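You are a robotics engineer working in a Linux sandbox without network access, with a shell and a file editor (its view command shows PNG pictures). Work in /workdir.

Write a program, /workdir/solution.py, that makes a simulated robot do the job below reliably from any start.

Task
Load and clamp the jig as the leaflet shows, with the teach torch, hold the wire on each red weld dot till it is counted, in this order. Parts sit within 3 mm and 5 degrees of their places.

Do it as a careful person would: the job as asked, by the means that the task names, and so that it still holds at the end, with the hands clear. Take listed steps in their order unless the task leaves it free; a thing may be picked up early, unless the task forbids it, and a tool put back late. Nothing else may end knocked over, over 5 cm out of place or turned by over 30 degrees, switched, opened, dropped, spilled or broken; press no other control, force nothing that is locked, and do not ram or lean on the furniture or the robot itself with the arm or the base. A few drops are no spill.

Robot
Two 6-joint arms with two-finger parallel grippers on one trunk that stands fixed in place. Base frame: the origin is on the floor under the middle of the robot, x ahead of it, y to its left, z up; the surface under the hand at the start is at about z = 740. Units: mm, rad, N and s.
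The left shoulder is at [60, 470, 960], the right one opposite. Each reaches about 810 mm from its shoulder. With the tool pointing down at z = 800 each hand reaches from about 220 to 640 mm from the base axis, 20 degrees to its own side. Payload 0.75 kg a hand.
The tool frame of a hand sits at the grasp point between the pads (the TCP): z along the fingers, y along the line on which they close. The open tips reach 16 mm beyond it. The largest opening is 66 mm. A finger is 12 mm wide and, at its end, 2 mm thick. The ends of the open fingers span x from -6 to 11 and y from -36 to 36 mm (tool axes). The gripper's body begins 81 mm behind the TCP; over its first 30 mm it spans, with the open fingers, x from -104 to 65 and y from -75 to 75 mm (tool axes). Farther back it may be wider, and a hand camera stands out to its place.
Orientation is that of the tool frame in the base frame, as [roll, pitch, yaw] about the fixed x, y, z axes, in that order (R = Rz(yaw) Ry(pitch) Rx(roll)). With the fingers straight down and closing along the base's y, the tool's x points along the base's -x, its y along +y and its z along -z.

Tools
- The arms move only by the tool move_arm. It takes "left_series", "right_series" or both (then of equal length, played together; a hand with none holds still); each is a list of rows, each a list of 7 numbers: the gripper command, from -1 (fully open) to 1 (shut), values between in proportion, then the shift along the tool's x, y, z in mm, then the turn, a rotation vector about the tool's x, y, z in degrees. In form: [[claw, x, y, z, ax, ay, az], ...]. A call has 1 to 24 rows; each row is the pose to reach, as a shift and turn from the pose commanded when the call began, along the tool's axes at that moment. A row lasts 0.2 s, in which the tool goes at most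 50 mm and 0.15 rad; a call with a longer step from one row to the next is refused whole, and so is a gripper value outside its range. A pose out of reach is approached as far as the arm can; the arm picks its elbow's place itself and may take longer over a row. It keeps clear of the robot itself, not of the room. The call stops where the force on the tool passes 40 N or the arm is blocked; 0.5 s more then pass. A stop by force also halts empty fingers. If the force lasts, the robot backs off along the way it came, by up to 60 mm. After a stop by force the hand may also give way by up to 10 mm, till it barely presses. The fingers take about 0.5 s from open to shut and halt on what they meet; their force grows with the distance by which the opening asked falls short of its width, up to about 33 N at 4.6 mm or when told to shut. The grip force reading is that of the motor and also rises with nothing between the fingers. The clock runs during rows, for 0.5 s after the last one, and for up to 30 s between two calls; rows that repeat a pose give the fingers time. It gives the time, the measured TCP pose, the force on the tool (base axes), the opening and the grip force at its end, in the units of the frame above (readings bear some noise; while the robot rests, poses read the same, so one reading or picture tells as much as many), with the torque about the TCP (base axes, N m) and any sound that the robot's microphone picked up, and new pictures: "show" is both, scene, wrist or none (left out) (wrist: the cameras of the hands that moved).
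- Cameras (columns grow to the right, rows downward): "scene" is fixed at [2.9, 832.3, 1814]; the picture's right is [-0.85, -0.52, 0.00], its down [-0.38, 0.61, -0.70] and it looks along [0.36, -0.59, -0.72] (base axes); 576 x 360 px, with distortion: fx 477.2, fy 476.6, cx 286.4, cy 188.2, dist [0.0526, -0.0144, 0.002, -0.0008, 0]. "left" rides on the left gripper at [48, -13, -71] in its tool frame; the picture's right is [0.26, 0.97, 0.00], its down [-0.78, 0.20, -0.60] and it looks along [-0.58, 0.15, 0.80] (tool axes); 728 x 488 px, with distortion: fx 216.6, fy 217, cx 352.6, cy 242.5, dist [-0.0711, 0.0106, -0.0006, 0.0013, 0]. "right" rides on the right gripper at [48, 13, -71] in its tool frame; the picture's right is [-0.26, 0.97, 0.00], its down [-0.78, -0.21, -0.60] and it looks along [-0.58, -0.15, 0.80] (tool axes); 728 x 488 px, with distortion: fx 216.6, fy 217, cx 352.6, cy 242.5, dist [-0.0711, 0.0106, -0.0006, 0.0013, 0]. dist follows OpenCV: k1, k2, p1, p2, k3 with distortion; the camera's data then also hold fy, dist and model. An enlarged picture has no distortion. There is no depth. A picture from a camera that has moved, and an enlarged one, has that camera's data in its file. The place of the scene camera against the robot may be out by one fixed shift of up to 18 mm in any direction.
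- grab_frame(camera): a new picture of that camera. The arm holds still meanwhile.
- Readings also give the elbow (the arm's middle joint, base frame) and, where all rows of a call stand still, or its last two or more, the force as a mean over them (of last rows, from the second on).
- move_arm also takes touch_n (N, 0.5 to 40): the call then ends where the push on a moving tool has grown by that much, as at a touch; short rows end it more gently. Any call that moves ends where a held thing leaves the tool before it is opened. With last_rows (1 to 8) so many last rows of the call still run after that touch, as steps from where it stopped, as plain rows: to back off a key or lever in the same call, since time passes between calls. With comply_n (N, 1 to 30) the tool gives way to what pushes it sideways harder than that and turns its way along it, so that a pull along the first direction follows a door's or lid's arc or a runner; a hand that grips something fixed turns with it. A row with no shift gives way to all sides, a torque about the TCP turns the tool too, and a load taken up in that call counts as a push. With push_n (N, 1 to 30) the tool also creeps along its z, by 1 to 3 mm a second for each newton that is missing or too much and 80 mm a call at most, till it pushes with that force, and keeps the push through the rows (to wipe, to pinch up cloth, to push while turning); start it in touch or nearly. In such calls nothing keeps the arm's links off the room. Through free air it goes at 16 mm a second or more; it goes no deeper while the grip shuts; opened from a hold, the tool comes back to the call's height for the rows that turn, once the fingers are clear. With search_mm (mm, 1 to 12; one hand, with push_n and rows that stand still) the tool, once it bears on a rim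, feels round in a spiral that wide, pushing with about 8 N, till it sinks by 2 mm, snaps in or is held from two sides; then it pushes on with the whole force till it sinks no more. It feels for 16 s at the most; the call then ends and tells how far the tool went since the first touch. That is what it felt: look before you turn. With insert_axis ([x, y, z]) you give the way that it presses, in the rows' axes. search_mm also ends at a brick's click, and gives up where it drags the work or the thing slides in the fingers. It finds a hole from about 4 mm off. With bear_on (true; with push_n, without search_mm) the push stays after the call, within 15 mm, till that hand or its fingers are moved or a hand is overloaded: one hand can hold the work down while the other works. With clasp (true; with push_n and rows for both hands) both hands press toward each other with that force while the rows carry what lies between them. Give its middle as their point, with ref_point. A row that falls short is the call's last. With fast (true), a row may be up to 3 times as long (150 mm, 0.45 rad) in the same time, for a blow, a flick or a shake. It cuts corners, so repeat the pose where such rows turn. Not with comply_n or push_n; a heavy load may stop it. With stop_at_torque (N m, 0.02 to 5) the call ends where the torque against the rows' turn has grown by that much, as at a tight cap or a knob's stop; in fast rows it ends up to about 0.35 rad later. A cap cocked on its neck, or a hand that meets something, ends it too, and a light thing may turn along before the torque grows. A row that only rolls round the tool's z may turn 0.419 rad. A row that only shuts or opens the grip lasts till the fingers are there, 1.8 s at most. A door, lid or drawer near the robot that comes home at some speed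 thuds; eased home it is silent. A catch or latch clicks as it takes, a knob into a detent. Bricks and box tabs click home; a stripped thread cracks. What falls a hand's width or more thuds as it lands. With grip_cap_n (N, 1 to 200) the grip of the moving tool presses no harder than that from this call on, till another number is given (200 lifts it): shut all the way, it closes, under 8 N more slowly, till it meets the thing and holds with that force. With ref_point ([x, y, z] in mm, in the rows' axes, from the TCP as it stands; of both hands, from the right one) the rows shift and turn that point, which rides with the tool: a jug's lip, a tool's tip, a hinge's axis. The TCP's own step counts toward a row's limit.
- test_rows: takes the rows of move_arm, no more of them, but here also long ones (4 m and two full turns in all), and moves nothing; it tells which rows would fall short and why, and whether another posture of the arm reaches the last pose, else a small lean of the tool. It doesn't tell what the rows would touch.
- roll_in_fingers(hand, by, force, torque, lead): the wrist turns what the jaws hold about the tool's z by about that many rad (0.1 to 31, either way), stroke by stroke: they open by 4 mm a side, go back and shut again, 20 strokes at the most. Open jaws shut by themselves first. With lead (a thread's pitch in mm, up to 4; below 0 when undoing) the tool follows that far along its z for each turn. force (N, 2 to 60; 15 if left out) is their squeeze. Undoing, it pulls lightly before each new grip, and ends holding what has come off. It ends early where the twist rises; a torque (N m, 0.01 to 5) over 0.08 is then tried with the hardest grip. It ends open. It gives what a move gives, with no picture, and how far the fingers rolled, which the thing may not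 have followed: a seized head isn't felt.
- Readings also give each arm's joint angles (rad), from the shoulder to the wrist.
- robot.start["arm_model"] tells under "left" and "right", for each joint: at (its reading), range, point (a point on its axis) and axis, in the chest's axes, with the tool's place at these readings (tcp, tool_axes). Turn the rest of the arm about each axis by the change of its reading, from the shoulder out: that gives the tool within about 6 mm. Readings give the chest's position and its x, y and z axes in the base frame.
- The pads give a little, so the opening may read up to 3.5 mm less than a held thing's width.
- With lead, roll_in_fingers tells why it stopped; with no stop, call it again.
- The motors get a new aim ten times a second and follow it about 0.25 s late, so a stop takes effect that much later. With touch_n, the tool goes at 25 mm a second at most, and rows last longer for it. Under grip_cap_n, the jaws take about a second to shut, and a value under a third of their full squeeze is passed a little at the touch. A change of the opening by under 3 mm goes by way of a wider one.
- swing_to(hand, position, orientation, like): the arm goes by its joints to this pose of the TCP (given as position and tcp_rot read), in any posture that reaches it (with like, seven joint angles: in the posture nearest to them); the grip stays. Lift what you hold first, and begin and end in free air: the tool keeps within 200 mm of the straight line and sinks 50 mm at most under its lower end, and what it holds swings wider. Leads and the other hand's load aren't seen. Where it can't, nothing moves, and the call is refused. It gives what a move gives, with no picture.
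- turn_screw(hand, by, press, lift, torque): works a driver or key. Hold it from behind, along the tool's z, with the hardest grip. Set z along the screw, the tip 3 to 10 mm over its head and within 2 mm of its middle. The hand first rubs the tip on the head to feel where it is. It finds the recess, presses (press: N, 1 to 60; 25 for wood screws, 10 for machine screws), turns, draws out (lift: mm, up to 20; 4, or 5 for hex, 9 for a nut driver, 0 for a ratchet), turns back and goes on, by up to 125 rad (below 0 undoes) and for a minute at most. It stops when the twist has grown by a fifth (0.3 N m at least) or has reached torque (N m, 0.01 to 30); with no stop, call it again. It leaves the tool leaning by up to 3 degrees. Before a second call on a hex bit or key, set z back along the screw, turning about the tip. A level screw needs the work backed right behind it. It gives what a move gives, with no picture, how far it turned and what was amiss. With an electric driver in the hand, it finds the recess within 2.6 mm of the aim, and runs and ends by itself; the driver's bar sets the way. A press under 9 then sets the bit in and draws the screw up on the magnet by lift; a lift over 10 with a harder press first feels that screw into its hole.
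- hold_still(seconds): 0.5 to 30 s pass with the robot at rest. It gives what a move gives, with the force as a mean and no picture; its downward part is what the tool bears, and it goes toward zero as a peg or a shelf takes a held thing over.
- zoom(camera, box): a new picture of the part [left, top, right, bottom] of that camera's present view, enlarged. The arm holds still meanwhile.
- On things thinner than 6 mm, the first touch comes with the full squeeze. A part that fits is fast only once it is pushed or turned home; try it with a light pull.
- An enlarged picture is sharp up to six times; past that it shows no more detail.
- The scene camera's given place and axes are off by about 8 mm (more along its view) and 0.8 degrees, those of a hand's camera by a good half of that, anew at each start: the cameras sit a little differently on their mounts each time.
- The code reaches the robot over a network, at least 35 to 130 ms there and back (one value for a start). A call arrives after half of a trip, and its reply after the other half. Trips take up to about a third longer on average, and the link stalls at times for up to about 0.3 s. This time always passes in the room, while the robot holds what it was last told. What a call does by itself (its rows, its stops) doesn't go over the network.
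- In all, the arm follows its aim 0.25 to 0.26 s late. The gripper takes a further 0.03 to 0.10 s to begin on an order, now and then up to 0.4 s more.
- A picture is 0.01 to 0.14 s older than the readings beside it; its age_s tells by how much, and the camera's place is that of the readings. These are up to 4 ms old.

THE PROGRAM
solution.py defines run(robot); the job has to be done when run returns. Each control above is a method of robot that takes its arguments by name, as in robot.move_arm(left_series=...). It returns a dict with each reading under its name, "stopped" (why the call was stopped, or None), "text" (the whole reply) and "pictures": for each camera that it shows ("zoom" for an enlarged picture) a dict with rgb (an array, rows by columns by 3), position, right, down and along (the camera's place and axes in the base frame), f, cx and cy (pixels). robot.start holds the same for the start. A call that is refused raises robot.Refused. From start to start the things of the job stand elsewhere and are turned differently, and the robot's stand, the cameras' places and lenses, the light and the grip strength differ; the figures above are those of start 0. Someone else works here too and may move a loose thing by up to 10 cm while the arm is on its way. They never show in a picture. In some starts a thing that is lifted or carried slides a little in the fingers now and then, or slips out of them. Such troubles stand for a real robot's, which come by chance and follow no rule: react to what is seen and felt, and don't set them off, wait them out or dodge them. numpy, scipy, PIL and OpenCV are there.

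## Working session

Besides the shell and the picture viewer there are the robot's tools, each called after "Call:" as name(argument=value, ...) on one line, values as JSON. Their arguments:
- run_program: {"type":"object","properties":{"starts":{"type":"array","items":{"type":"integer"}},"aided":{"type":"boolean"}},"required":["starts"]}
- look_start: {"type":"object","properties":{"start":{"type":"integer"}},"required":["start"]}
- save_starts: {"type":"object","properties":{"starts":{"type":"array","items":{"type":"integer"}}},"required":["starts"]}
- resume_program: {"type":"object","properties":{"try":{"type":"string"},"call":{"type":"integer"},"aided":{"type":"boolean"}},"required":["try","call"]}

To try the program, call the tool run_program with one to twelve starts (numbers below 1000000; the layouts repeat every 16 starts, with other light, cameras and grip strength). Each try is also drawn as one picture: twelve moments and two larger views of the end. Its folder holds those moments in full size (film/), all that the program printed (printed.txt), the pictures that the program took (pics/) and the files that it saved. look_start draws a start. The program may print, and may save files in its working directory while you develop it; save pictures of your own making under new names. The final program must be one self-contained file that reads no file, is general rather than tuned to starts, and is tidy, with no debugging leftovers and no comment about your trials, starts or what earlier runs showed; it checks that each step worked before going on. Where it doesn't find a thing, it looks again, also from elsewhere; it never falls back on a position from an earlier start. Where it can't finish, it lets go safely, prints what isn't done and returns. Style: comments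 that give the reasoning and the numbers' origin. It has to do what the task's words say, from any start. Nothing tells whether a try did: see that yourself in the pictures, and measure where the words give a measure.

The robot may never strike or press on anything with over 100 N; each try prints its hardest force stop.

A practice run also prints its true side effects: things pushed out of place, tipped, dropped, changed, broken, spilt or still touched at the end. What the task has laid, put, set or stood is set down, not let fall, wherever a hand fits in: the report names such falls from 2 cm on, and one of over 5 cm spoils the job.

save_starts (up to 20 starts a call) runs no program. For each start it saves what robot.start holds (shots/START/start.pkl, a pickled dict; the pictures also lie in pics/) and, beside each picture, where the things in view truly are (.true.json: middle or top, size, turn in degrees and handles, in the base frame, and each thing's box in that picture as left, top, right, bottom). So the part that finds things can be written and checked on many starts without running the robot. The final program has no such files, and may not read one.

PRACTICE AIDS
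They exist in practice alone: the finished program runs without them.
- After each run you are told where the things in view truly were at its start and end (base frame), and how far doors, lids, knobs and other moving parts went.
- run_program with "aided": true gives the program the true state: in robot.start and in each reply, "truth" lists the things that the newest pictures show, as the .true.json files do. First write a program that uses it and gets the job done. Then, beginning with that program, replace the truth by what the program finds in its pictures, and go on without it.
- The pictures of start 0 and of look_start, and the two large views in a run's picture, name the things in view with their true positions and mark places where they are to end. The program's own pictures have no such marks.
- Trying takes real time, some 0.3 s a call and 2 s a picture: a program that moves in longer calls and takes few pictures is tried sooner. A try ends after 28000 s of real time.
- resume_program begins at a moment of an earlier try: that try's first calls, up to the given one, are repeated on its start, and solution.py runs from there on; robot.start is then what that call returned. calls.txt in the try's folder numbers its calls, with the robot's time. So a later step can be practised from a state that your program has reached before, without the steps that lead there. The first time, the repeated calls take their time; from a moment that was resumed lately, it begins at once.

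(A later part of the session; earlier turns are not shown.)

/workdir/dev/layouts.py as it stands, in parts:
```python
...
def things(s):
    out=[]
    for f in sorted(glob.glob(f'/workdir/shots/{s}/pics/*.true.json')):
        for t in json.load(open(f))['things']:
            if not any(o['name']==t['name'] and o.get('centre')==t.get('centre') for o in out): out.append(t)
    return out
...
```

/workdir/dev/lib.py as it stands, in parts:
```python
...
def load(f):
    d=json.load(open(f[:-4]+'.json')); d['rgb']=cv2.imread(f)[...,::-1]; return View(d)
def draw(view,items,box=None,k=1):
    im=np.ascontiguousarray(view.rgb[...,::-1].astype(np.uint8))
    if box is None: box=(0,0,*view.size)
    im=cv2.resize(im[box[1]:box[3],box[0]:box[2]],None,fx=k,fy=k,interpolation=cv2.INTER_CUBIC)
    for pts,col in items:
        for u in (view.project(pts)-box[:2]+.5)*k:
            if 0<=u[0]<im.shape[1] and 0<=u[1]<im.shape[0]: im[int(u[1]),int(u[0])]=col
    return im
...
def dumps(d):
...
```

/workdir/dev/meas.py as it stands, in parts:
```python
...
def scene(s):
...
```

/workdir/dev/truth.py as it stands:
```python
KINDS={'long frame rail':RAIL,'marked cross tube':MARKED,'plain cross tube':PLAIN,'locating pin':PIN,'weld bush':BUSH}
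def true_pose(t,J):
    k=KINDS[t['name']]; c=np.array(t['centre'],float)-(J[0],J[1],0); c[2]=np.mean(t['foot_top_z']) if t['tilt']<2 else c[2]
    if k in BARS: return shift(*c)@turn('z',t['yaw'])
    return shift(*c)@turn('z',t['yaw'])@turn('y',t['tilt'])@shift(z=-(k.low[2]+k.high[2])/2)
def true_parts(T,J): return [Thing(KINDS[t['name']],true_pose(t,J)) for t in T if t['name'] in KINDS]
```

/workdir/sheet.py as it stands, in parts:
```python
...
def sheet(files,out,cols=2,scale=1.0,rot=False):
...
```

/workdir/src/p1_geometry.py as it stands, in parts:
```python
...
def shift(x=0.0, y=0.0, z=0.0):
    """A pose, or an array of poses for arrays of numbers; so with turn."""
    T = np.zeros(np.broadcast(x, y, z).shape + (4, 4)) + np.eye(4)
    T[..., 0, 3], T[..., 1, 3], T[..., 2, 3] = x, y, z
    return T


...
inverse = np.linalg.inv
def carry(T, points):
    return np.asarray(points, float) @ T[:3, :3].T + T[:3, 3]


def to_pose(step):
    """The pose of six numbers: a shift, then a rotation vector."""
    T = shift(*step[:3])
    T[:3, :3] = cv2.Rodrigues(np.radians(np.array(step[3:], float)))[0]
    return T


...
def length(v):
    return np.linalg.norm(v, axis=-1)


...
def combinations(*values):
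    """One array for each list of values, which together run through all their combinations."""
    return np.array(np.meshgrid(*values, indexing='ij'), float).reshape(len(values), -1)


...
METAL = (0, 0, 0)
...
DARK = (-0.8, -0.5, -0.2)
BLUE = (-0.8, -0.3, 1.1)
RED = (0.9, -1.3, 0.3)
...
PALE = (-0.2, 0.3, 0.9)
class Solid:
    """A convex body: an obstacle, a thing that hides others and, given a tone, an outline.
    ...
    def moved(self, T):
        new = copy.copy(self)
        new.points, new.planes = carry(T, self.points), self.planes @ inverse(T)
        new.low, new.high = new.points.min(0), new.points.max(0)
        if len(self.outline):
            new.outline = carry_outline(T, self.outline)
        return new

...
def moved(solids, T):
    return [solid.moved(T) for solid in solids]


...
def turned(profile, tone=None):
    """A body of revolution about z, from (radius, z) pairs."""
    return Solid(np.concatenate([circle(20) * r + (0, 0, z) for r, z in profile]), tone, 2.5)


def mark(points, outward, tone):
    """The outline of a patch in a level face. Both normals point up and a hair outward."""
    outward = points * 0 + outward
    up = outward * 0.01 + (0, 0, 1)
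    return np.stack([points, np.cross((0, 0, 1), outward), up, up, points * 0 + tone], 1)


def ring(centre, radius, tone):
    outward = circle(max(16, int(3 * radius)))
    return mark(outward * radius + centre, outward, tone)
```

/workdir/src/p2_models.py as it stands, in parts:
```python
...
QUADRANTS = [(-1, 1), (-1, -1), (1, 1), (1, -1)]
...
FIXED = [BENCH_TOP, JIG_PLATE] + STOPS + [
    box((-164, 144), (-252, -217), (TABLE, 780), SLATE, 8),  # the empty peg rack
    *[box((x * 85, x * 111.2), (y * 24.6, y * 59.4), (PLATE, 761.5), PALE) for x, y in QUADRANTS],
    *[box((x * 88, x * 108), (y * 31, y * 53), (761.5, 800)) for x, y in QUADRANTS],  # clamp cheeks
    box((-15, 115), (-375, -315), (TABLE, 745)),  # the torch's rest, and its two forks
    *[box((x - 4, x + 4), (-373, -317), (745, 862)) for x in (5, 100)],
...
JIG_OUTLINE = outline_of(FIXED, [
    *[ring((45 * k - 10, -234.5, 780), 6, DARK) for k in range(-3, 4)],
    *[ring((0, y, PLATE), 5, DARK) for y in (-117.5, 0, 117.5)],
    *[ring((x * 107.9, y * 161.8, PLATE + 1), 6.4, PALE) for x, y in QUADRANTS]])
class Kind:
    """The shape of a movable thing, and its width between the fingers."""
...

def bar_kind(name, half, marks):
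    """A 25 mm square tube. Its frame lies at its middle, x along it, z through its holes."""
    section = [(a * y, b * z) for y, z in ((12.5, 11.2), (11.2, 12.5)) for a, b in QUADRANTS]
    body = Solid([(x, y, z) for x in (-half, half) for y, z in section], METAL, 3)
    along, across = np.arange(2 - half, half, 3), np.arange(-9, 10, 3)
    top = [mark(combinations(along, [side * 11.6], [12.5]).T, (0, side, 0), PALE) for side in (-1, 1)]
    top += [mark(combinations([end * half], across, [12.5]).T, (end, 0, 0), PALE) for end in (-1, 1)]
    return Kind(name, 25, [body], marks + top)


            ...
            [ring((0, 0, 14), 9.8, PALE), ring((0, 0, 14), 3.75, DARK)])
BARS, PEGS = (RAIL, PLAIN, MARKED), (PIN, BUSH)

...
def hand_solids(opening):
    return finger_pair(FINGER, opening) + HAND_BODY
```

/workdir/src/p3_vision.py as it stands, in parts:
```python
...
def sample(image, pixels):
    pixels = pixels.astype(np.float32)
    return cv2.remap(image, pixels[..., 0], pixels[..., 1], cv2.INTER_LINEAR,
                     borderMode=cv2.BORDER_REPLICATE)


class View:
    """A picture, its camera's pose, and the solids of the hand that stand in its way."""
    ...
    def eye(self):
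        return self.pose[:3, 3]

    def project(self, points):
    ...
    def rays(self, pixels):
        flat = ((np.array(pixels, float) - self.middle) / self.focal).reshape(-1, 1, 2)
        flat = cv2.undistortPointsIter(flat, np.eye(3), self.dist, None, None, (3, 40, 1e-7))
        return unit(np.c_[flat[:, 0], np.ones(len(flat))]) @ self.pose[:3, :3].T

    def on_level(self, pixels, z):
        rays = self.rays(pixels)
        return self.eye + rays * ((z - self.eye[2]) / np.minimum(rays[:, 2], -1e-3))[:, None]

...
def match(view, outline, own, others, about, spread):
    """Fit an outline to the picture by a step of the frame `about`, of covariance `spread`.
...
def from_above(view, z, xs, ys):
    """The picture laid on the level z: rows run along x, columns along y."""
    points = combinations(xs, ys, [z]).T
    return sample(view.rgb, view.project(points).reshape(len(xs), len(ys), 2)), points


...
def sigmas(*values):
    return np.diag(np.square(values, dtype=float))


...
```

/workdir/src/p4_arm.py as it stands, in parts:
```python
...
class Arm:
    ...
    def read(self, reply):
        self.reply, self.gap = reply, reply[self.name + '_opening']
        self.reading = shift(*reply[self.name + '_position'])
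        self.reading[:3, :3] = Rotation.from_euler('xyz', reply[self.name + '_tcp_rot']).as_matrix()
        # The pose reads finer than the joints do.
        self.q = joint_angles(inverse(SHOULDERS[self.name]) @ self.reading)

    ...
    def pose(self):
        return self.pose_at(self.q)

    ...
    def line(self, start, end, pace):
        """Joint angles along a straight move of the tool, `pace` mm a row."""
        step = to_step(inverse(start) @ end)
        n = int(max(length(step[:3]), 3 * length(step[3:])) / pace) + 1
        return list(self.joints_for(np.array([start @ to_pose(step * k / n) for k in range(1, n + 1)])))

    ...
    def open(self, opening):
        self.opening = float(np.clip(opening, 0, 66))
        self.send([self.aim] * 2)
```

View /workdir/v/layouts.png

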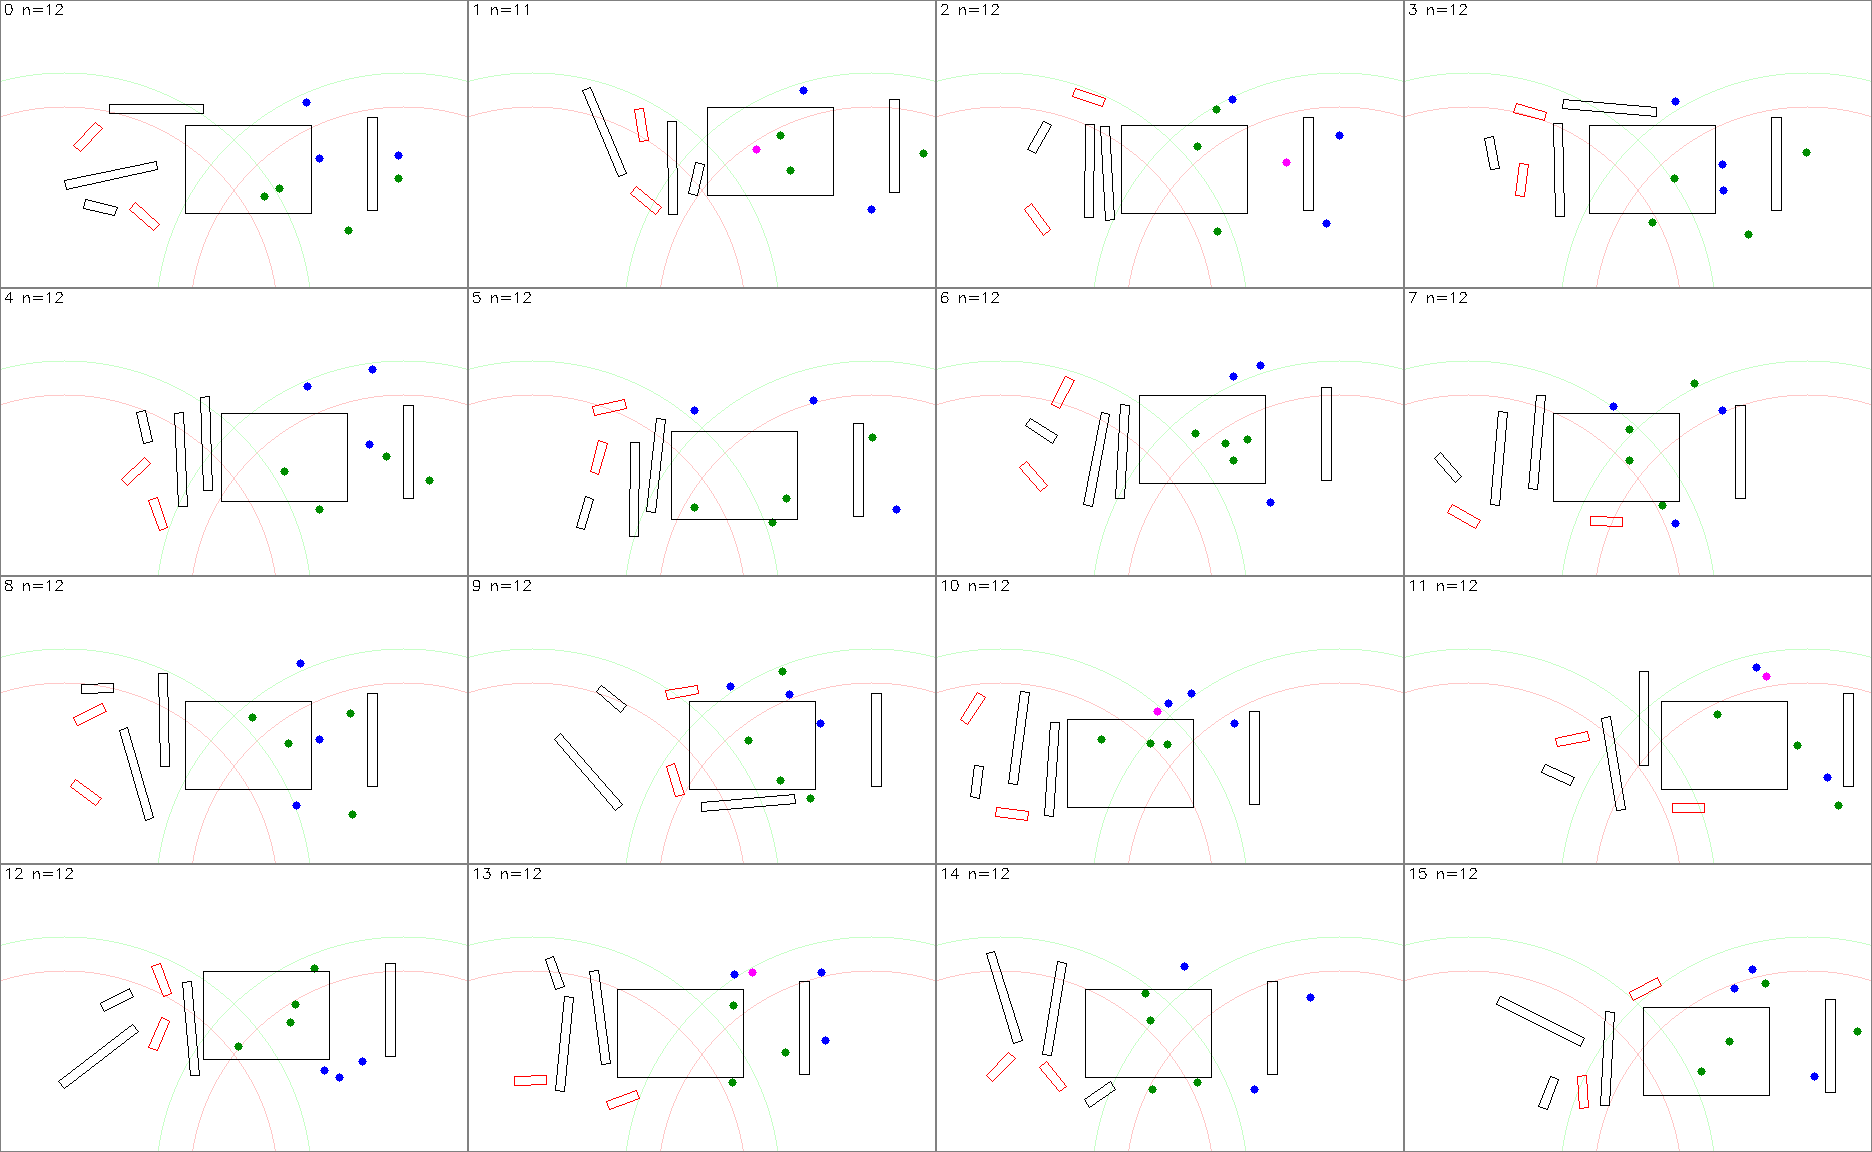

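View /workdir/start0/pics/000_scene.png

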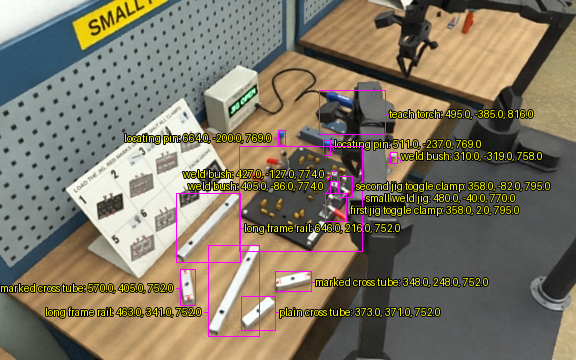

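```bash
cd /workdir && cat > /tmp/a.py <<'E'
import sys; sys.path.insert(0,'/workdir/dev')
from lib import *
for r in ('009_start7','009_start9'):
    D=dumps(r)
    print(r,[(i,d['tag'],d.get('kind')) for i,d in enumerate(D)])
D=dumps('009_start7')
ims=[draw(d['view'],[]) for d in D if d['tag']=='zoom']
sheet(ims,'/workdir/v/a.png',4)
E
python3 /tmp/a.py; cat sheet.py
```

```text
009_start7 [(0, 'cal', None), (1, 'cal', None), (2, 'cal', None), (3, 'cal', None), (4, 'view', 'bush'), (5, 'zoom', 'bush'), (6, 'view', 'bush'), (7, 'zoom', 'bush'), (8, 'view', 'bush'), (9, 'zoom', 'bush'), (10, 'view', 'bush'), (11, 'zoom', 'bush'), (12, 'view', 'pin'), (13, 'zoom', 'pin'), (14, 'view', 'pin'), (15, 'zoom', 'pin'), (16, 'view', 'pin'), (17, 'zoom', 'pin'), (18, 'view', 'pin'), (19, 'zoom', 'pin'), (20, 'view', 'marked tube'), (21, 'zoom', 'marked tube'), (22, 'view', 'marked tube'), (23, 'zoom', 'marked tube'), (24, 'view', 'marked tube'), (25, 'zoom', 'marked tube'), (26, 'view', 'marked tube'), (27, 'zoom', 'marked tube')]
009_start9 [(0, 'cal', None), (1, 'cal', None), (2, 'cal', None), (3, 'cal', None), (4, 'view', 'clamp'), (5, 'zoom', 'clamp'), (6, 'view', 'clamp'), (7, 'zoom', 'clamp'), (8, 'view', 'clamp'), (9, 'zoom', 'clamp'), (10, 'view', 'clamp'), (11, 'zoom', 'clamp'), (12, 'view', 'torch'), (13, 'zoom', 'torch'), (14, 'view', 'torch'), (15, 'zoom', 'torch'), (16, 'view', 'torch'), (17, 'zoom', 'torch'), (18, 'view', 'torch'), (19, 'zoom', 'torch'), (20, 'view', 'rail'), (21, 'zoom', 'rail'), (22, 'view', 'rail'), (23, 'zoom', 'rail'), (24, 'scene', None), (25, 'hand', None), (26, 'handzoom', None), (27, 'hand', None), (28, 'handzoom', None), (29, 'hand', None), (30, 'handzoom', None)]
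import sys,cv2,numpy as np
def sheet(files,out,cols=2,scale=1.0,rot=False):
    ims=[cv2.imread(f) if isinstance(f,str) else f for f in files]
    if rot: ims=[cv2.rotate(i,cv2.ROTATE_180) for i in ims]
    ims=[cv2.resize(i,None,fx=scale,fy=scale,interpolation=cv2.INTER_AREA if scale<1 else cv2.INTER_CUBIC) for i in ims]
    h=max(i.shape[0] for i in ims); w=max(i.shape[1] for i in ims)
    rows=(len(ims)+cols-1)//cols
    g=np.zeros((rows*h,cols*w,3),np.uint8)
    for k,i in enumerate(ims):
        if isinstance(files[k],str): cv2.putText(i,files[k].split('/')[-1][:-4],(3,14),0,0.5,(0,255,255),1)
        g[k//cols*h:k//cols*h+i.shape[0],k%cols*w:k%cols*w+i.shape[1]]=i
    cv2.imwrite(out,g)
if __name__=='__main__':
    sheet(sys.argv[5:],sys.argv[1],int(sys.argv[2]),float(sys.argv[3]),sys.argv[4]=='1')
```

```bash
cd /workdir && cat > /tmp/a.py <<'E'
import sys; sys.path.insert(0,'/workdir/dev')
from lib import *
D=dumps('009_start7')
ims=[draw(d['view'],[]) for d in D if d['tag']=='zoom']
print([ (i.shape, round(d['view'].focal[0])) for i,d in zip(ims,[d for d in D if d['tag']=='zoom'])])
sheet(ims,'/workdir/v/a.png',4,0.55)
E
python3 /tmp/a.py
```

```text
[((485, 728, 3), 1092), ((485, 728, 3), 1049), ((485, 728, 3), 842), ((485, 728, 3), 869), ((485, 728, 3), 1175), ((485, 728, 3), 1027), ((485, 728, 3), 738), ((485, 728, 3), 787), ((485, 728, 3), 469), ((485, 728, 3), 780), ((485, 728, 3), 689), ((485, 728, 3), 553)]
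```

View /workdir/v/a.png

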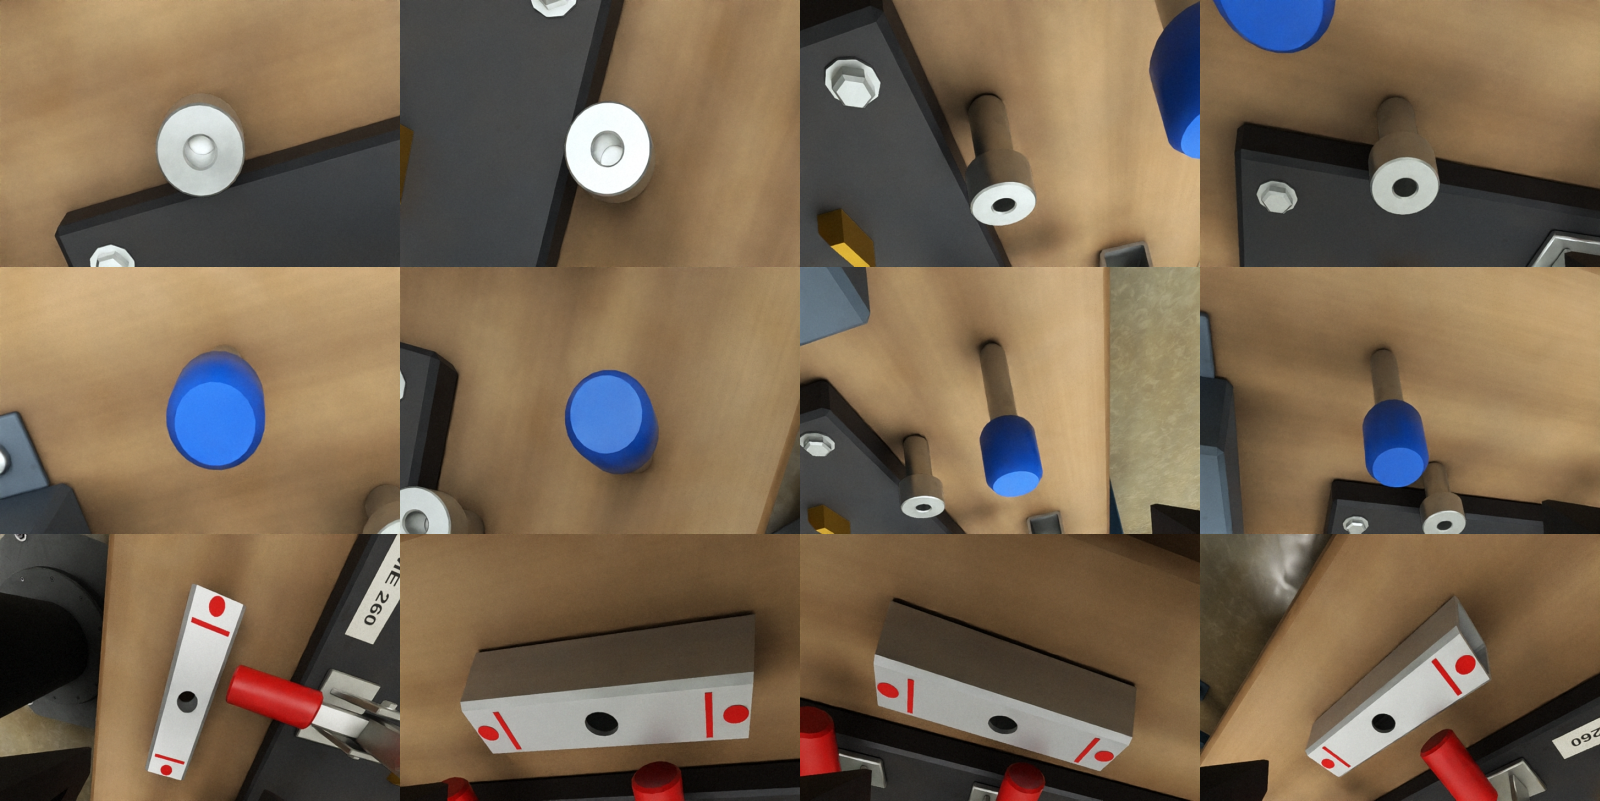

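```bash
cd /workdir && cat > /tmp/a.py <<'E'
import sys; sys.path.insert(0,'/workdir/dev')
from lib import *
from scipy.optimize import minimize
D=[d for d in dumps('009_start7') if d['tag']=='zoom']
def grad(v,s):
    g=cv2.GaussianBlur(v.rgb,(0,0),s); gx=cv2.Sobel(g,cv2.CV_32F,1,0)/8; gy=cv2.Sobel(g,cv2.CV_32F,0,1)/8
    return np.sqrt((gx**2+gy**2).sum(-1))**.5
def ringpts(c,r,z,v,span):
    a0=np.arctan2(*(v.eye-c)[1::-1]); a=a0+np.radians(np.linspace(-span,span,80))
    return c+np.c_[r*np.cos(a),r*np.sin(a),a*0+z]
def side(c,r,z0,z1,v):
    a0=np.arctan2(*(v.eye-c)[1::-1]); da=np.arccos(r/length((v.eye-c)[:2])); z=np.linspace(z0,z1,30)
    return np.concatenate([c+np.c_[z*0+r*np.cos(a0+s*da),z*0+r*np.sin(a0+s*da),z] for s in(-1,1)])
for name,ds,p0,H,R in (('bush',D[2:4],[9.4,24,6,5.5,1.5],36,10),('pin',D[6:8],[8,38,5,4.5,1.5],58,10)):
  for d in ds:
    v=d['view']; c0=np.r_[d['pose'][:2,3],740]
    x=np.r_[0,0,0,p0]
    def curves(x):
        c=c0+x[:3]; rt,zh,rs,rb,zz=x[3:]
        return [ringpts(c,rt,H,v,180),ringpts(c,R,zh,v,75),side(c,R,zh+1,H-3,v),side(c,rs,3,zh-10,v),ringpts(c,rb,0,v,60)]
    for s in(4,2,1):
        G=grad(v,s)
        f=lambda x:-sum(sample(G,v.project(p)[None]).mean()*w for p,w in zip(curves(x),(2,1,1,1,.7)))+.1*(x[:3]**2).sum()*(s==4)
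        x=minimize(f,x,method='Powell').x
    print(name,x,'eye',v.eye-c0)
    d['im']=draw(v,[(p,(0,255,0)) for p in curves(x)],(240,100,500,440),2)
sheet([d['im'] for d in D if 'im' in d],'/workdir/v/a.png',4,.9)
E
python3 /tmp/a.py
```

```text
bush [ 0.35 -0.4  -0.15  9.88 25.29  5.94  4.7   1.5 ] eye [ -13.93 -119.98  120.78]
bush [-0.02 -0.2  -0.16  9.84 25.45  5.98  5.12  1.5 ] eye [-88.15 -33.71 146.3 ]
pin [ 0.49  2.4  -1.38  8.08 37.95  5.02  3.27  1.5 ] eye [ -16.   -123.78  131.46]
pin [ 0.04 -0.   -0.18  7.95 39.13  4.93  3.72  1.5 ] eye [-90.27 -34.   159.59]
```

View /workdir/v/a.png

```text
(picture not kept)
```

```bash
cd /workdir && cat > /tmp/a.py <<'E'
import sys; sys.path.insert(0,'/workdir/dev')
from lib import *
D=dumps('008_start7')
seen=set()
for d in D[-12:]:
  for t in d['truth']:
    k=json.dumps({a:b for a,b in t.items() if a not in('box','boxes','camera')})
    if k not in seen and t['name'] in('weld bush','locating pin') and t['centre'][2]<776: seen.add(k); print(k)
print([t for t in D[-1]['truth'] if t['name'] not in KINDS])
# bars rectified on top face
ims=[]
for r in ('009_start7','009_start9'):
  for d in dumps(r):
    if d['tag']=='zoom' and d['kind'] in('marked tube',):
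        v=d['view']; xs,ys=np.arange(-50,50,.0625),np.arange(-15,15,.125)
        P=carry(d['pose'],combinations(xs,ys,[12.5]).T)
        im=np.ascontiguousarray(sample(v.rgb,v.project(P).reshape(len(xs),len(ys),2)).transpose(1,0,2)[...,::-1]).astype(np.uint8)
        red=(im[...,2].astype(int)-im[...,1]>70).astype(np.uint8); n,_,st,ce=cv2.connectedComponentsWithStats(red)
        print([(round(xs[0]+c[0]*.0625,1),round(ys[0]+c[1]*.125,1),s[2]*.0625,s[3]*.125) for s,c in zip(st[1:],ce[1:]) if s[4]>300])
        dk=(im.max(2)<110).astype(np.uint8); n,l,st,ce=cv2.connectedComponentsWithStats(dk); s=st[l[120,800]]; print('hole',s[2]*.0625,s[3]*.125)
        g=im[:,500:650].mean((1,2)); dg=abs(np.gradient(cv2.GaussianBlur(g[:,None],(0,0),1.5)[:,0])); print('across',[(ys[i],round(dg[i],1)) for i in range(1,len(dg)-1) if dg[i]>1.2 and dg[i]>=dg[i-1] and dg[i]>dg[i+1]])
        g=im[55:75].mean((0,2)); dg=abs(np.gradient(cv2.GaussianBlur(g[:,None],(0,0),2.5)[:,0])); print('along',[(xs[i],round(dg[i],1)) for i in range(1,len(dg)-1) if dg[i]>1.2 and dg[i]>=dg[i-1] and dg[i]>dg[i+1]])
E
python3 /tmp/a.py | sed 's/np.float64//g'
```

```text
{"name": "weld bush", "centre": [318.0, 173.0, 758.0], "size": [20.0, 20.0, 36.0], "yaw": 29.0, "tilt": 0, "foot_top_z": [740.0, 776.0]}
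{"name": "weld bush", "centre": [537.0, 142.0, 775.0], "size": [20.0, 20.0, 36.0], "yaw": -59.0, "tilt": 0, "foot_top_z": [757.0, 793.0]}
{"name": "weld bush", "centre": [537.0, -22.0, 775.0], "size": [20.0, 20.0, 36.0], "yaw": -165.0, "tilt": 0, "foot_top_z": [757.0, 793.0]}
{"name": "weld bush", "centre": [685.0, -157.0, 758.0], "size": [20.0, 20.0, 36.0], "yaw": -85.0, "tilt": 0, "foot_top_z": [740.0, 776.0]}
{"name": "locating pin", "centre": [480.0, 178.0, 773.0], "size": [20.0, 20.0, 58.0], "yaw": 91.0, "tilt": 0, "foot_top_z": [744.0, 802.0]}
{"name": "locating pin", "centre": [480.0, -57.0, 773.0], "size": [20.0, 20.0, 58.0], "yaw": -178.0, "tilt": 0, "foot_top_z": [744.0, 802.0]}
{"name": "locating pin", "centre": [478.0, 122.0, 764.0], "size": [20.0, 20.0, 58.0], "yaw": 17.0, "tilt": 83, "foot_top_z": [747.0, 782.0]}
{"name": "weld bush", "centre": [422.0, -22.0, 775.0], "size": [20.0, 20.0, 36.0], "yaw": -34.0, "tilt": 0, "foot_top_z": [757.0, 793.0]}
{"name": "weld bush", "centre": [422.0, -21.0, 775.0], "size": [20.0, 20.0, 36.0], "yaw": -33.0, "tilt": 0, "foot_top_z": [757.0, 793.0]}
{"name": "weld bush", "centre": [422.0, -23.0, 775.0], "size": [20.0, 20.0, 36.0], "yaw": -33.0, "tilt": 0, "foot_top_z": [757.0, 793.0]}
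{"name": "weld bush", "centre": [421.0, 141.0, 775.0], "size": [20.0, 20.0, 36.0], "yaw": -36.0, "tilt": 0, "foot_top_z": [757.0, 793.0]}
[{'name': 'teach torch', 'centre': [495.0, -285.0, 816.0], 'size': [257.0, 28.0, 114.0], 'yaw': -180.0, 'tilt': 0, 'foot_top_z': [759.0, 873.0], 'handles': [[520.0, -285.0, 858.0]]}, {'name': 'small weld jig', 'centre': [480.0, 60.0, 770.0], 'size': [350.0, 244.0, 60.0], 'yaw': -90.0, 'tilt': 0, 'foot_top_z': [740.0, 800.0]}, {'name': 'first jig toggle clamp', 'centre': [358.0, 102.0, 795.0], 'handles': [[336.0, 102.0, 778.0]], 'moves': 'turns', 'axis': [0.0, -1.0, 0.0], 'pivot': [382.0, 102.0, 792.0], 'now': 100.0, 'shut_open': [0.0, 100.0]}, {'name': 'second jig toggle clamp', 'centre': [358.0, 18.0, 795.0], 'handles': [[336.0, 18.0, 778.0]], 'moves': 'turns', 'axis': [0.0, -1.0, 0.0], 'pivot': [382.0, 18.0, 792.0], 'now': 100.0, 'shut_open': [0.0, 100.0]}]
[((-32.6), (-0.6), (2.1875), (17.875)), ((33.3), (-0.1), (2.125), (18.0)), ((-40.1), (-0.7), (7.125), (7.0)), ((40.8), (-0.1), (7.125), (7.125))]
hole 10.5625 10.5
across [((-12.625), (5.4)), ((-11.0), (18.3)), ((10.125), (18.0)), ((12.125), (5.7))]
along [((-44.0625), (11.6)), ((-33.4375), (11.7)), ((-31.5), (11.1)), ((32.375), (16.9)), ((34.25), (16.3)), ((44.875), (18.8))]
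[((-33.1), (-0.8), (2.25), (18.125)), ((32.9), (-0.3), (2.125), (18.125)), ((-40.6), (-0.8), (7.25), (7.25)), ((40.4), (-0.3), (7.0625), (7.125))]
hole 10.6875 10.625
across [((-11.0), (15.7)), ((13.875), (21.3))]
along [((-44.5), (12.0)), ((-34.0625), (11.2)), ((-31.9375), (11.0)), ((32.0), (11.9)), ((33.9375), (11.8)), ((44.5), (10.8))]
[((-32.8), (-0.8), (2.125), (18.125)), ((33.3), (-0.5), (2.25), (18.125)), ((-40.3), (-0.9), (7.125), (7.25)), ((40.8), (-0.4), (7.1875), (7.25))]
hole 10.6875 10.75
across [((-11.125), (14.1)), ((14.5), (20.9))]
along [((-44.25), (10.7)), ((-33.75), (11.3)), ((-31.8125), (11.2)), ((32.25), (9.7)), ((34.3125), (10.5)), ((44.8125), (8.6))]
[((-33.0), (-0.7), (2.375), (18.0)), ((33.0), (-0.4), (2.1875), (18.125)), ((-40.5), (-0.9), (7.375), (7.25)), ((40.5), (-0.3), (7.1875), (7.25))]
hole 10.4375 10.5
across [((-11.25), (19.6)), ((9.875), (13.7)), ((12.75), (8.8))]
along [((-44.4375), (8.6)), ((-33.875), (11.4)), ((-31.9375), (10.5)), ((32.125), (14.4)), ((34.125), (14.3)), ((44.625), (13.7)), ((45.75), (1.6))]
```

```bash
cd /workdir && python3 - <<'E'
import re
p='src/p2_models.py'; t=open(p).read()
a=t.index('def bar_kind'); b=t.index('BARS, PEGS =')
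t=t[:a]+'''def patch(middle, half_x, half_y, tone):
    """The outline of a level rectangle."""
    xs, ys = np.arange(2 - half_x, half_x - 1, 2.5), np.arange(1.5 - half_y, half_y - 1, 1.5)
    return np.concatenate([part for side in (-1, 1) for part in (
        mark(combinations(xs, [side * half_y], [0]).T + middle, (0, side, 0), tone),
        mark(combinations([side * half_x], ys, [0]).T + middle, (side, 0, 0), tone))])


def bar_kind(name, half, marks):
    """A 25 mm square tube. Its frame lies at its middle, x along it, z through its holes."""
    section = [(a * y, b * z) for y, z in ((12.5, 10.5), (10.5, 12.5)) for a, b in QUADRANTS]
    body = Solid([(x, y, z) for x in (-half, half) for y, z in section], METAL, 3)
    return Kind(name, 25, [body], marks + [patch((0, 0, 12.5), half, 10.5, PALE)])


RAIL = bar_kind('rail', 130, [ring((x, 0, 12.5), 6.3, DARK) for x in (-82, 82)])
PLAIN = bar_kind('plain tube', 44.5, [ring((0, 0, 12.5), 5.3, DARK)])
MARKED = bar_kind('marked tube', 44.5, [ring((0, 0, 12.5), 5.3, DARK)]
                  + [ring((x, 0, 12.5), 3.5, RED) for x in (-40.5, 40.5)]
                  + [patch((x, 0, 12.5), 1, 9, RED) for x in (-33, 33)])
# A peg's frame lies under its head, z up its axis.
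PIN = Kind('pin', 20, [turned([(8, 0), (10, 2), (10, 19), (8, 21)], BLUE),
                       turned([(3.5, -37), (5, -34), (5, 0)], METAL)], [ring((0, 0, 21), 8, PALE)])
BUSH = Kind('bush', 20, [turned([(9, 0), (10, 1.2), (10, 11.6), (9.6, 12)], METAL),
                         turned([(4.7, -24), (6, -22), (6, 0)], METAL)],
            [ring((0, 0, 11.8), 9.9, PALE), ring((0, 0, 12), 3.8, METAL)])
'''+t[b:]
open(p,'w').write(t)
E
cat > /tmp/a.py <<'E'
import sys; sys.path.insert(0,'/workdir/dev')
from lib import *
D=dumps('009_start9')
v=D[24]['view']
ims=[draw(v,[(s.points,(0,255,0)) for s in FIXED[-2:]],(0,0,364,243),2) ]
ims=[draw(v,[(s.points,(0,0,255)) for s in FIXED[-2:]],None,1)]
for d in D[26::2]:
    ims.append(draw(d['view'],[(s.points,(0,255,0)) for s in moved(hand_solids(d['opening']),d['hand'])]))
sheet(ims,'/workdir/v/a.png',2,1.2)
from layouts import things
print([t for t in things(9) if t['name'] not in KINDS and 'clamp' not in t['name']])
E
python3 /tmp/a.py
```

```text
[{'name': 'teach torch', 'centre': [495.0, -485.0, 816.0], 'size': [257.0, 28.0, 114.0], 'yaw': -180.0, 'tilt': 0, 'foot_top_z': [759.0, 873.0], 'handles': [[520.0, -485.0, 858.0]]}, {'name': 'small weld jig', 'centre': [480.0, -140.0, 770.0], 'size': [350.0, 244.0, 60.0], 'yaw': -90.0, 'tilt': 0, 'foot_top_z': [740.0, 800.0], 'box': [62, 78, 355, 290]}]
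```

View /workdir/v/a.png

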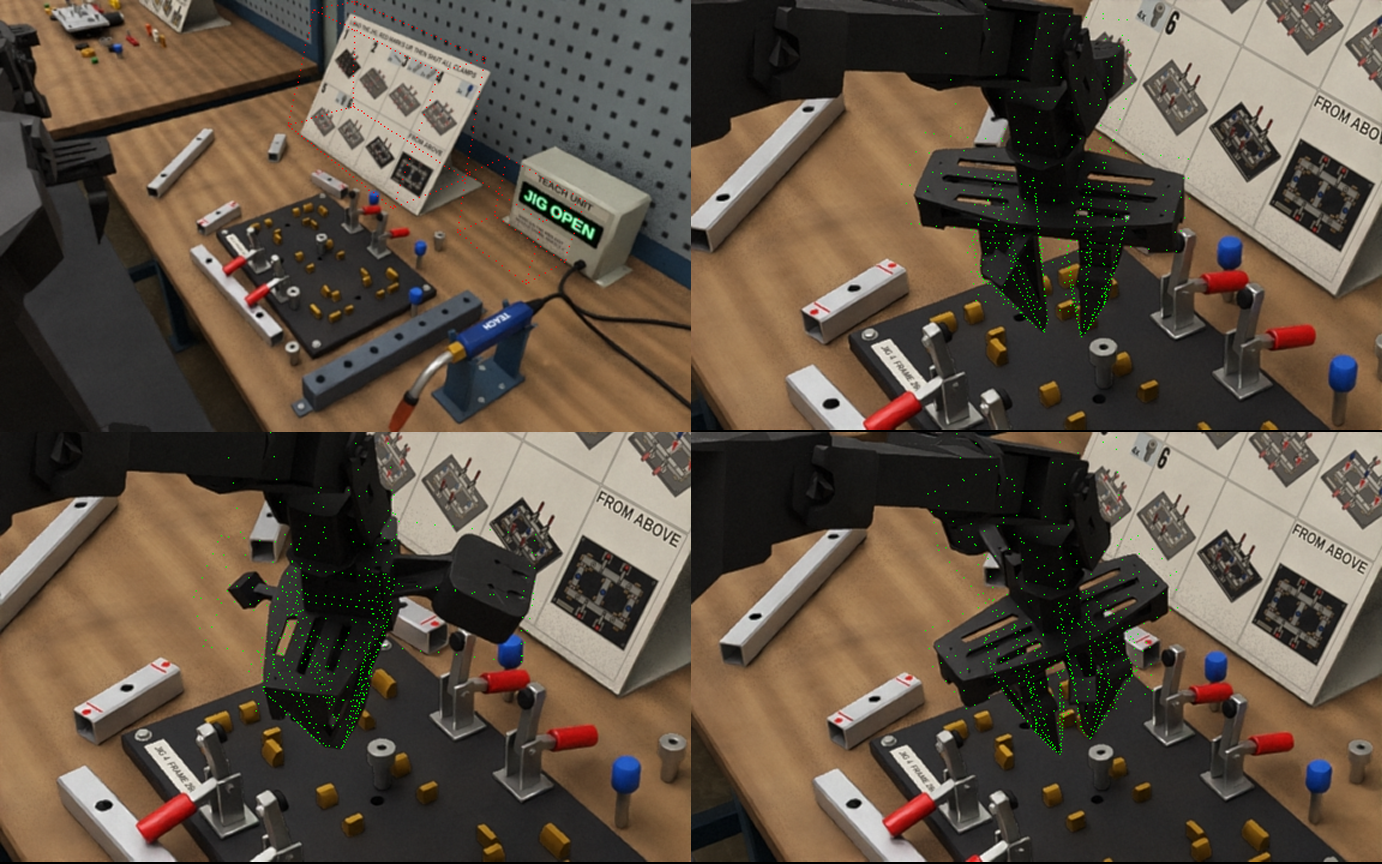

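```bash
cd /workdir && cat > /tmp/a.py <<'E'
import sys; sys.path.insert(0,'/workdir/dev')
from lib import *
D=dumps('009_start9')
v=D[24]['view']
P=lambda *p:np.array(p,float)/1.2
print('leaflet foot',v.on_level(P((300,131),(418,214),(481,183)),740))
z=D[28]['view']; print(z.on_level(P((622,692-432)),740))
def on_y(v,px,y): r=v.rays(px); return v.eye+r*((y-v.eye[1])/r[:,1])[:,None]
f=v.on_level(P((300,131),(418,214)),740)
print('top',on_y(v,P((351,14)),f[0,1]),on_y(v,P((490,69)),f[1,1]))
u=v.on_level(P((503,221),(603,288),(633,270),(511,221),(599,281)),740); print('unit',u)
print(on_y(v,P((620,219),(650,194)),u[4,1]))
print('wall',v.on_level(P((690,270),(500,175)),740)); print('cable',v.on_level(P((560,290),(600,330),(690,400),(690,327),(610,315)),745))
ims=[]
for s in (0,2,3,5,15,12):
    f=glob.glob(f'/workdir/shots/{s}/pics/*scene.png')[0]; ims.append(cv2.imread(f))
sheet(ims,'/workdir/v/a.png',3,1.05)
E
python3 /tmp/a.py
```

```text
leaflet foot [[224.72 449.87 740.  ]
 [245.42  20.44 740.  ]
 [431.41  32.28 740.  ]]
[[246.2   19.39 740.  ]]
top [[374.18 449.87 998.18]] [[ 383.58   20.44 1010.69]]
unit [[ 369.79  -89.66  740.  ]
 [ 370.27 -315.23  740.  ]
 [ 453.02 -315.27  740.  ]
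 [ 382.86  -98.3   740.  ]
 [ 379.45 -300.68  740.  ]]
[[ 370.36 -300.68  877.63]
 [ 435.21 -300.68  900.5 ]]
wall [[ 535.45 -369.06  740.  ]
 [ 489.11   32.34  740.  ]]
cable [[ 300.59 -281.59  745.  ]
 [ 280.18 -373.69  745.  ]
 [ 273.74 -519.22  745.  ]
 [ 401.72 -445.11  745.  ]
 [ 320.62 -362.45  745.  ]]
```

View /workdir/v/a.png

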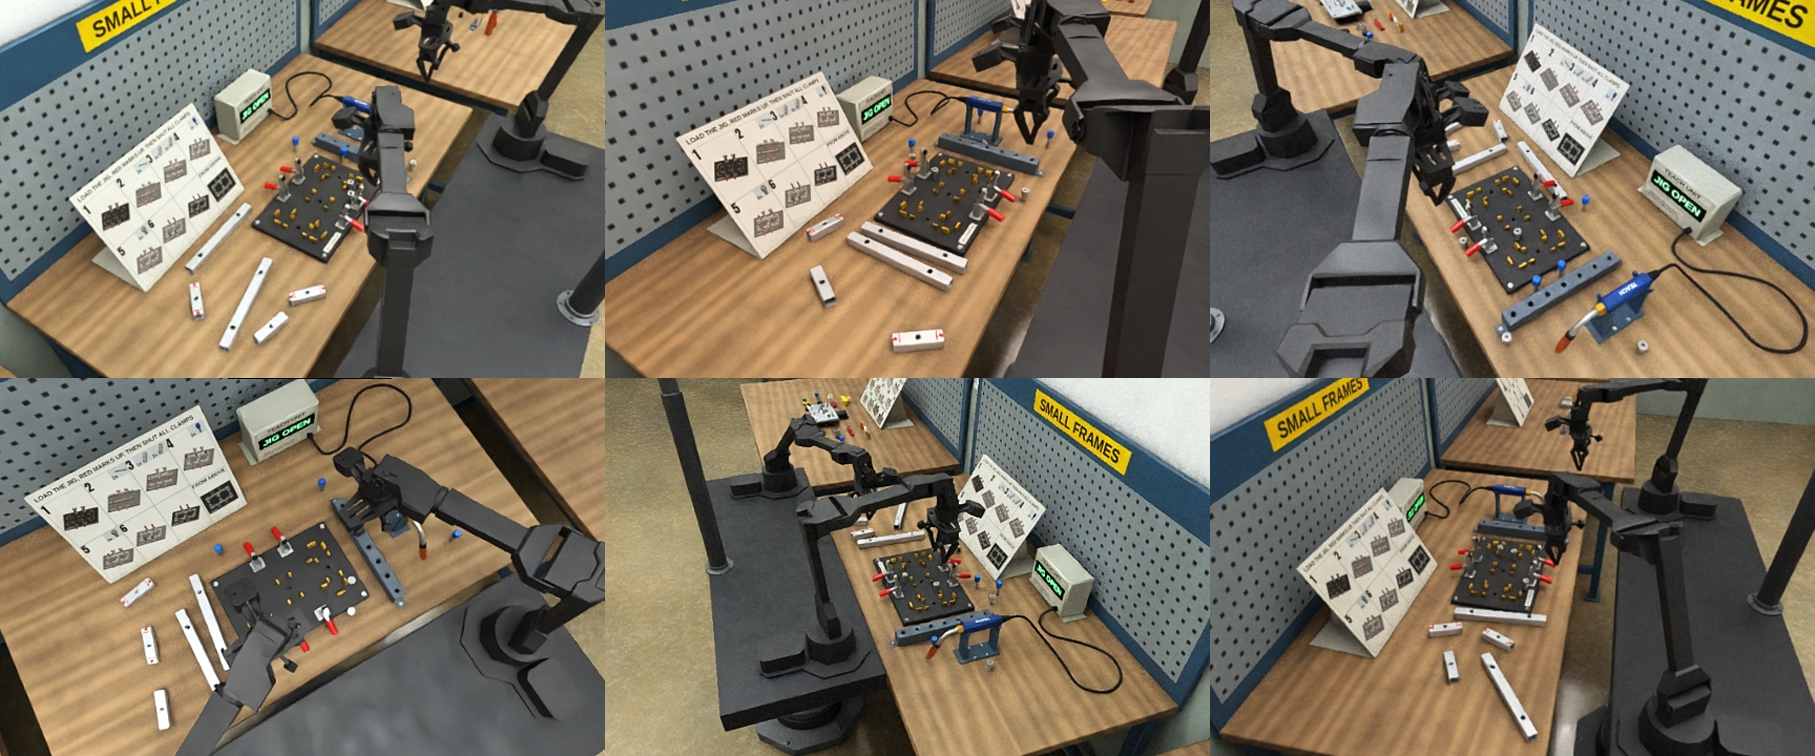

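```bash
cd /workdir && cat > dev/scenes.py <<'E'
import sys; sys.path.insert(0,'/workdir/dev')
from lib import *
from layouts import things
def scene(s):
    T=things(s); J=np.array([t for t in T if t['name']=='small weld jig'][0]['centre']); J[2]=0
    v=View(pickle.load(open(f'/workdir/shots/{s}/start.pkl','rb'))['pictures']['scene']); v.pose=shift(*-J)@v.pose
    fit=match(v,JIG_OUTLINE,FIXED,[],v.pose,sigmas(10,10,12,.8,.8,.8)); v.pose=v.pose@inverse(to_pose(fit.step)); return v,T,J
if __name__=='__main__':
    ims=[]
    for s in range(16):
        v,T,J=scene(s); print(s,[(t['name'],np.array(t['centre'])-J,t['yaw'],t['size']) for t in T if t['name'] not in KINDS and 'clamp' not in t['name'] and 'jig' not in t['name'] and 'torch' not in t['name']])
        xs,ys=np.arange(520,-320,-3.),np.arange(760,-700,-3.); im=np.ascontiguousarray(from_above(v,740,xs,ys)[0][...,::-1].astype(np.uint8))
        P=lambda x,y:(int((760-y)/3),int((520-x)/3))
        cv2.line(im,P(225,450),P(245,20),(0,0,255)); cv2.line(im,P(370,-90),P(370,-315),(0,0,255)); cv2.line(im,P(-215,700),P(-215,-700),(0,255,0)); cv2.putText(im,str(s),(3,14),0,.5,(0,255,255)); ims.append(im)
    sheet(ims,'/workdir/v/a.png',4)
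E
python3 dev/scenes.py
```

```text
0 []
1 []
2 []
3 []
4 []
5 []
6 []
7 []
8 []
9 []
10 []
11 []
12 []
13 []
14 []
15 []
```

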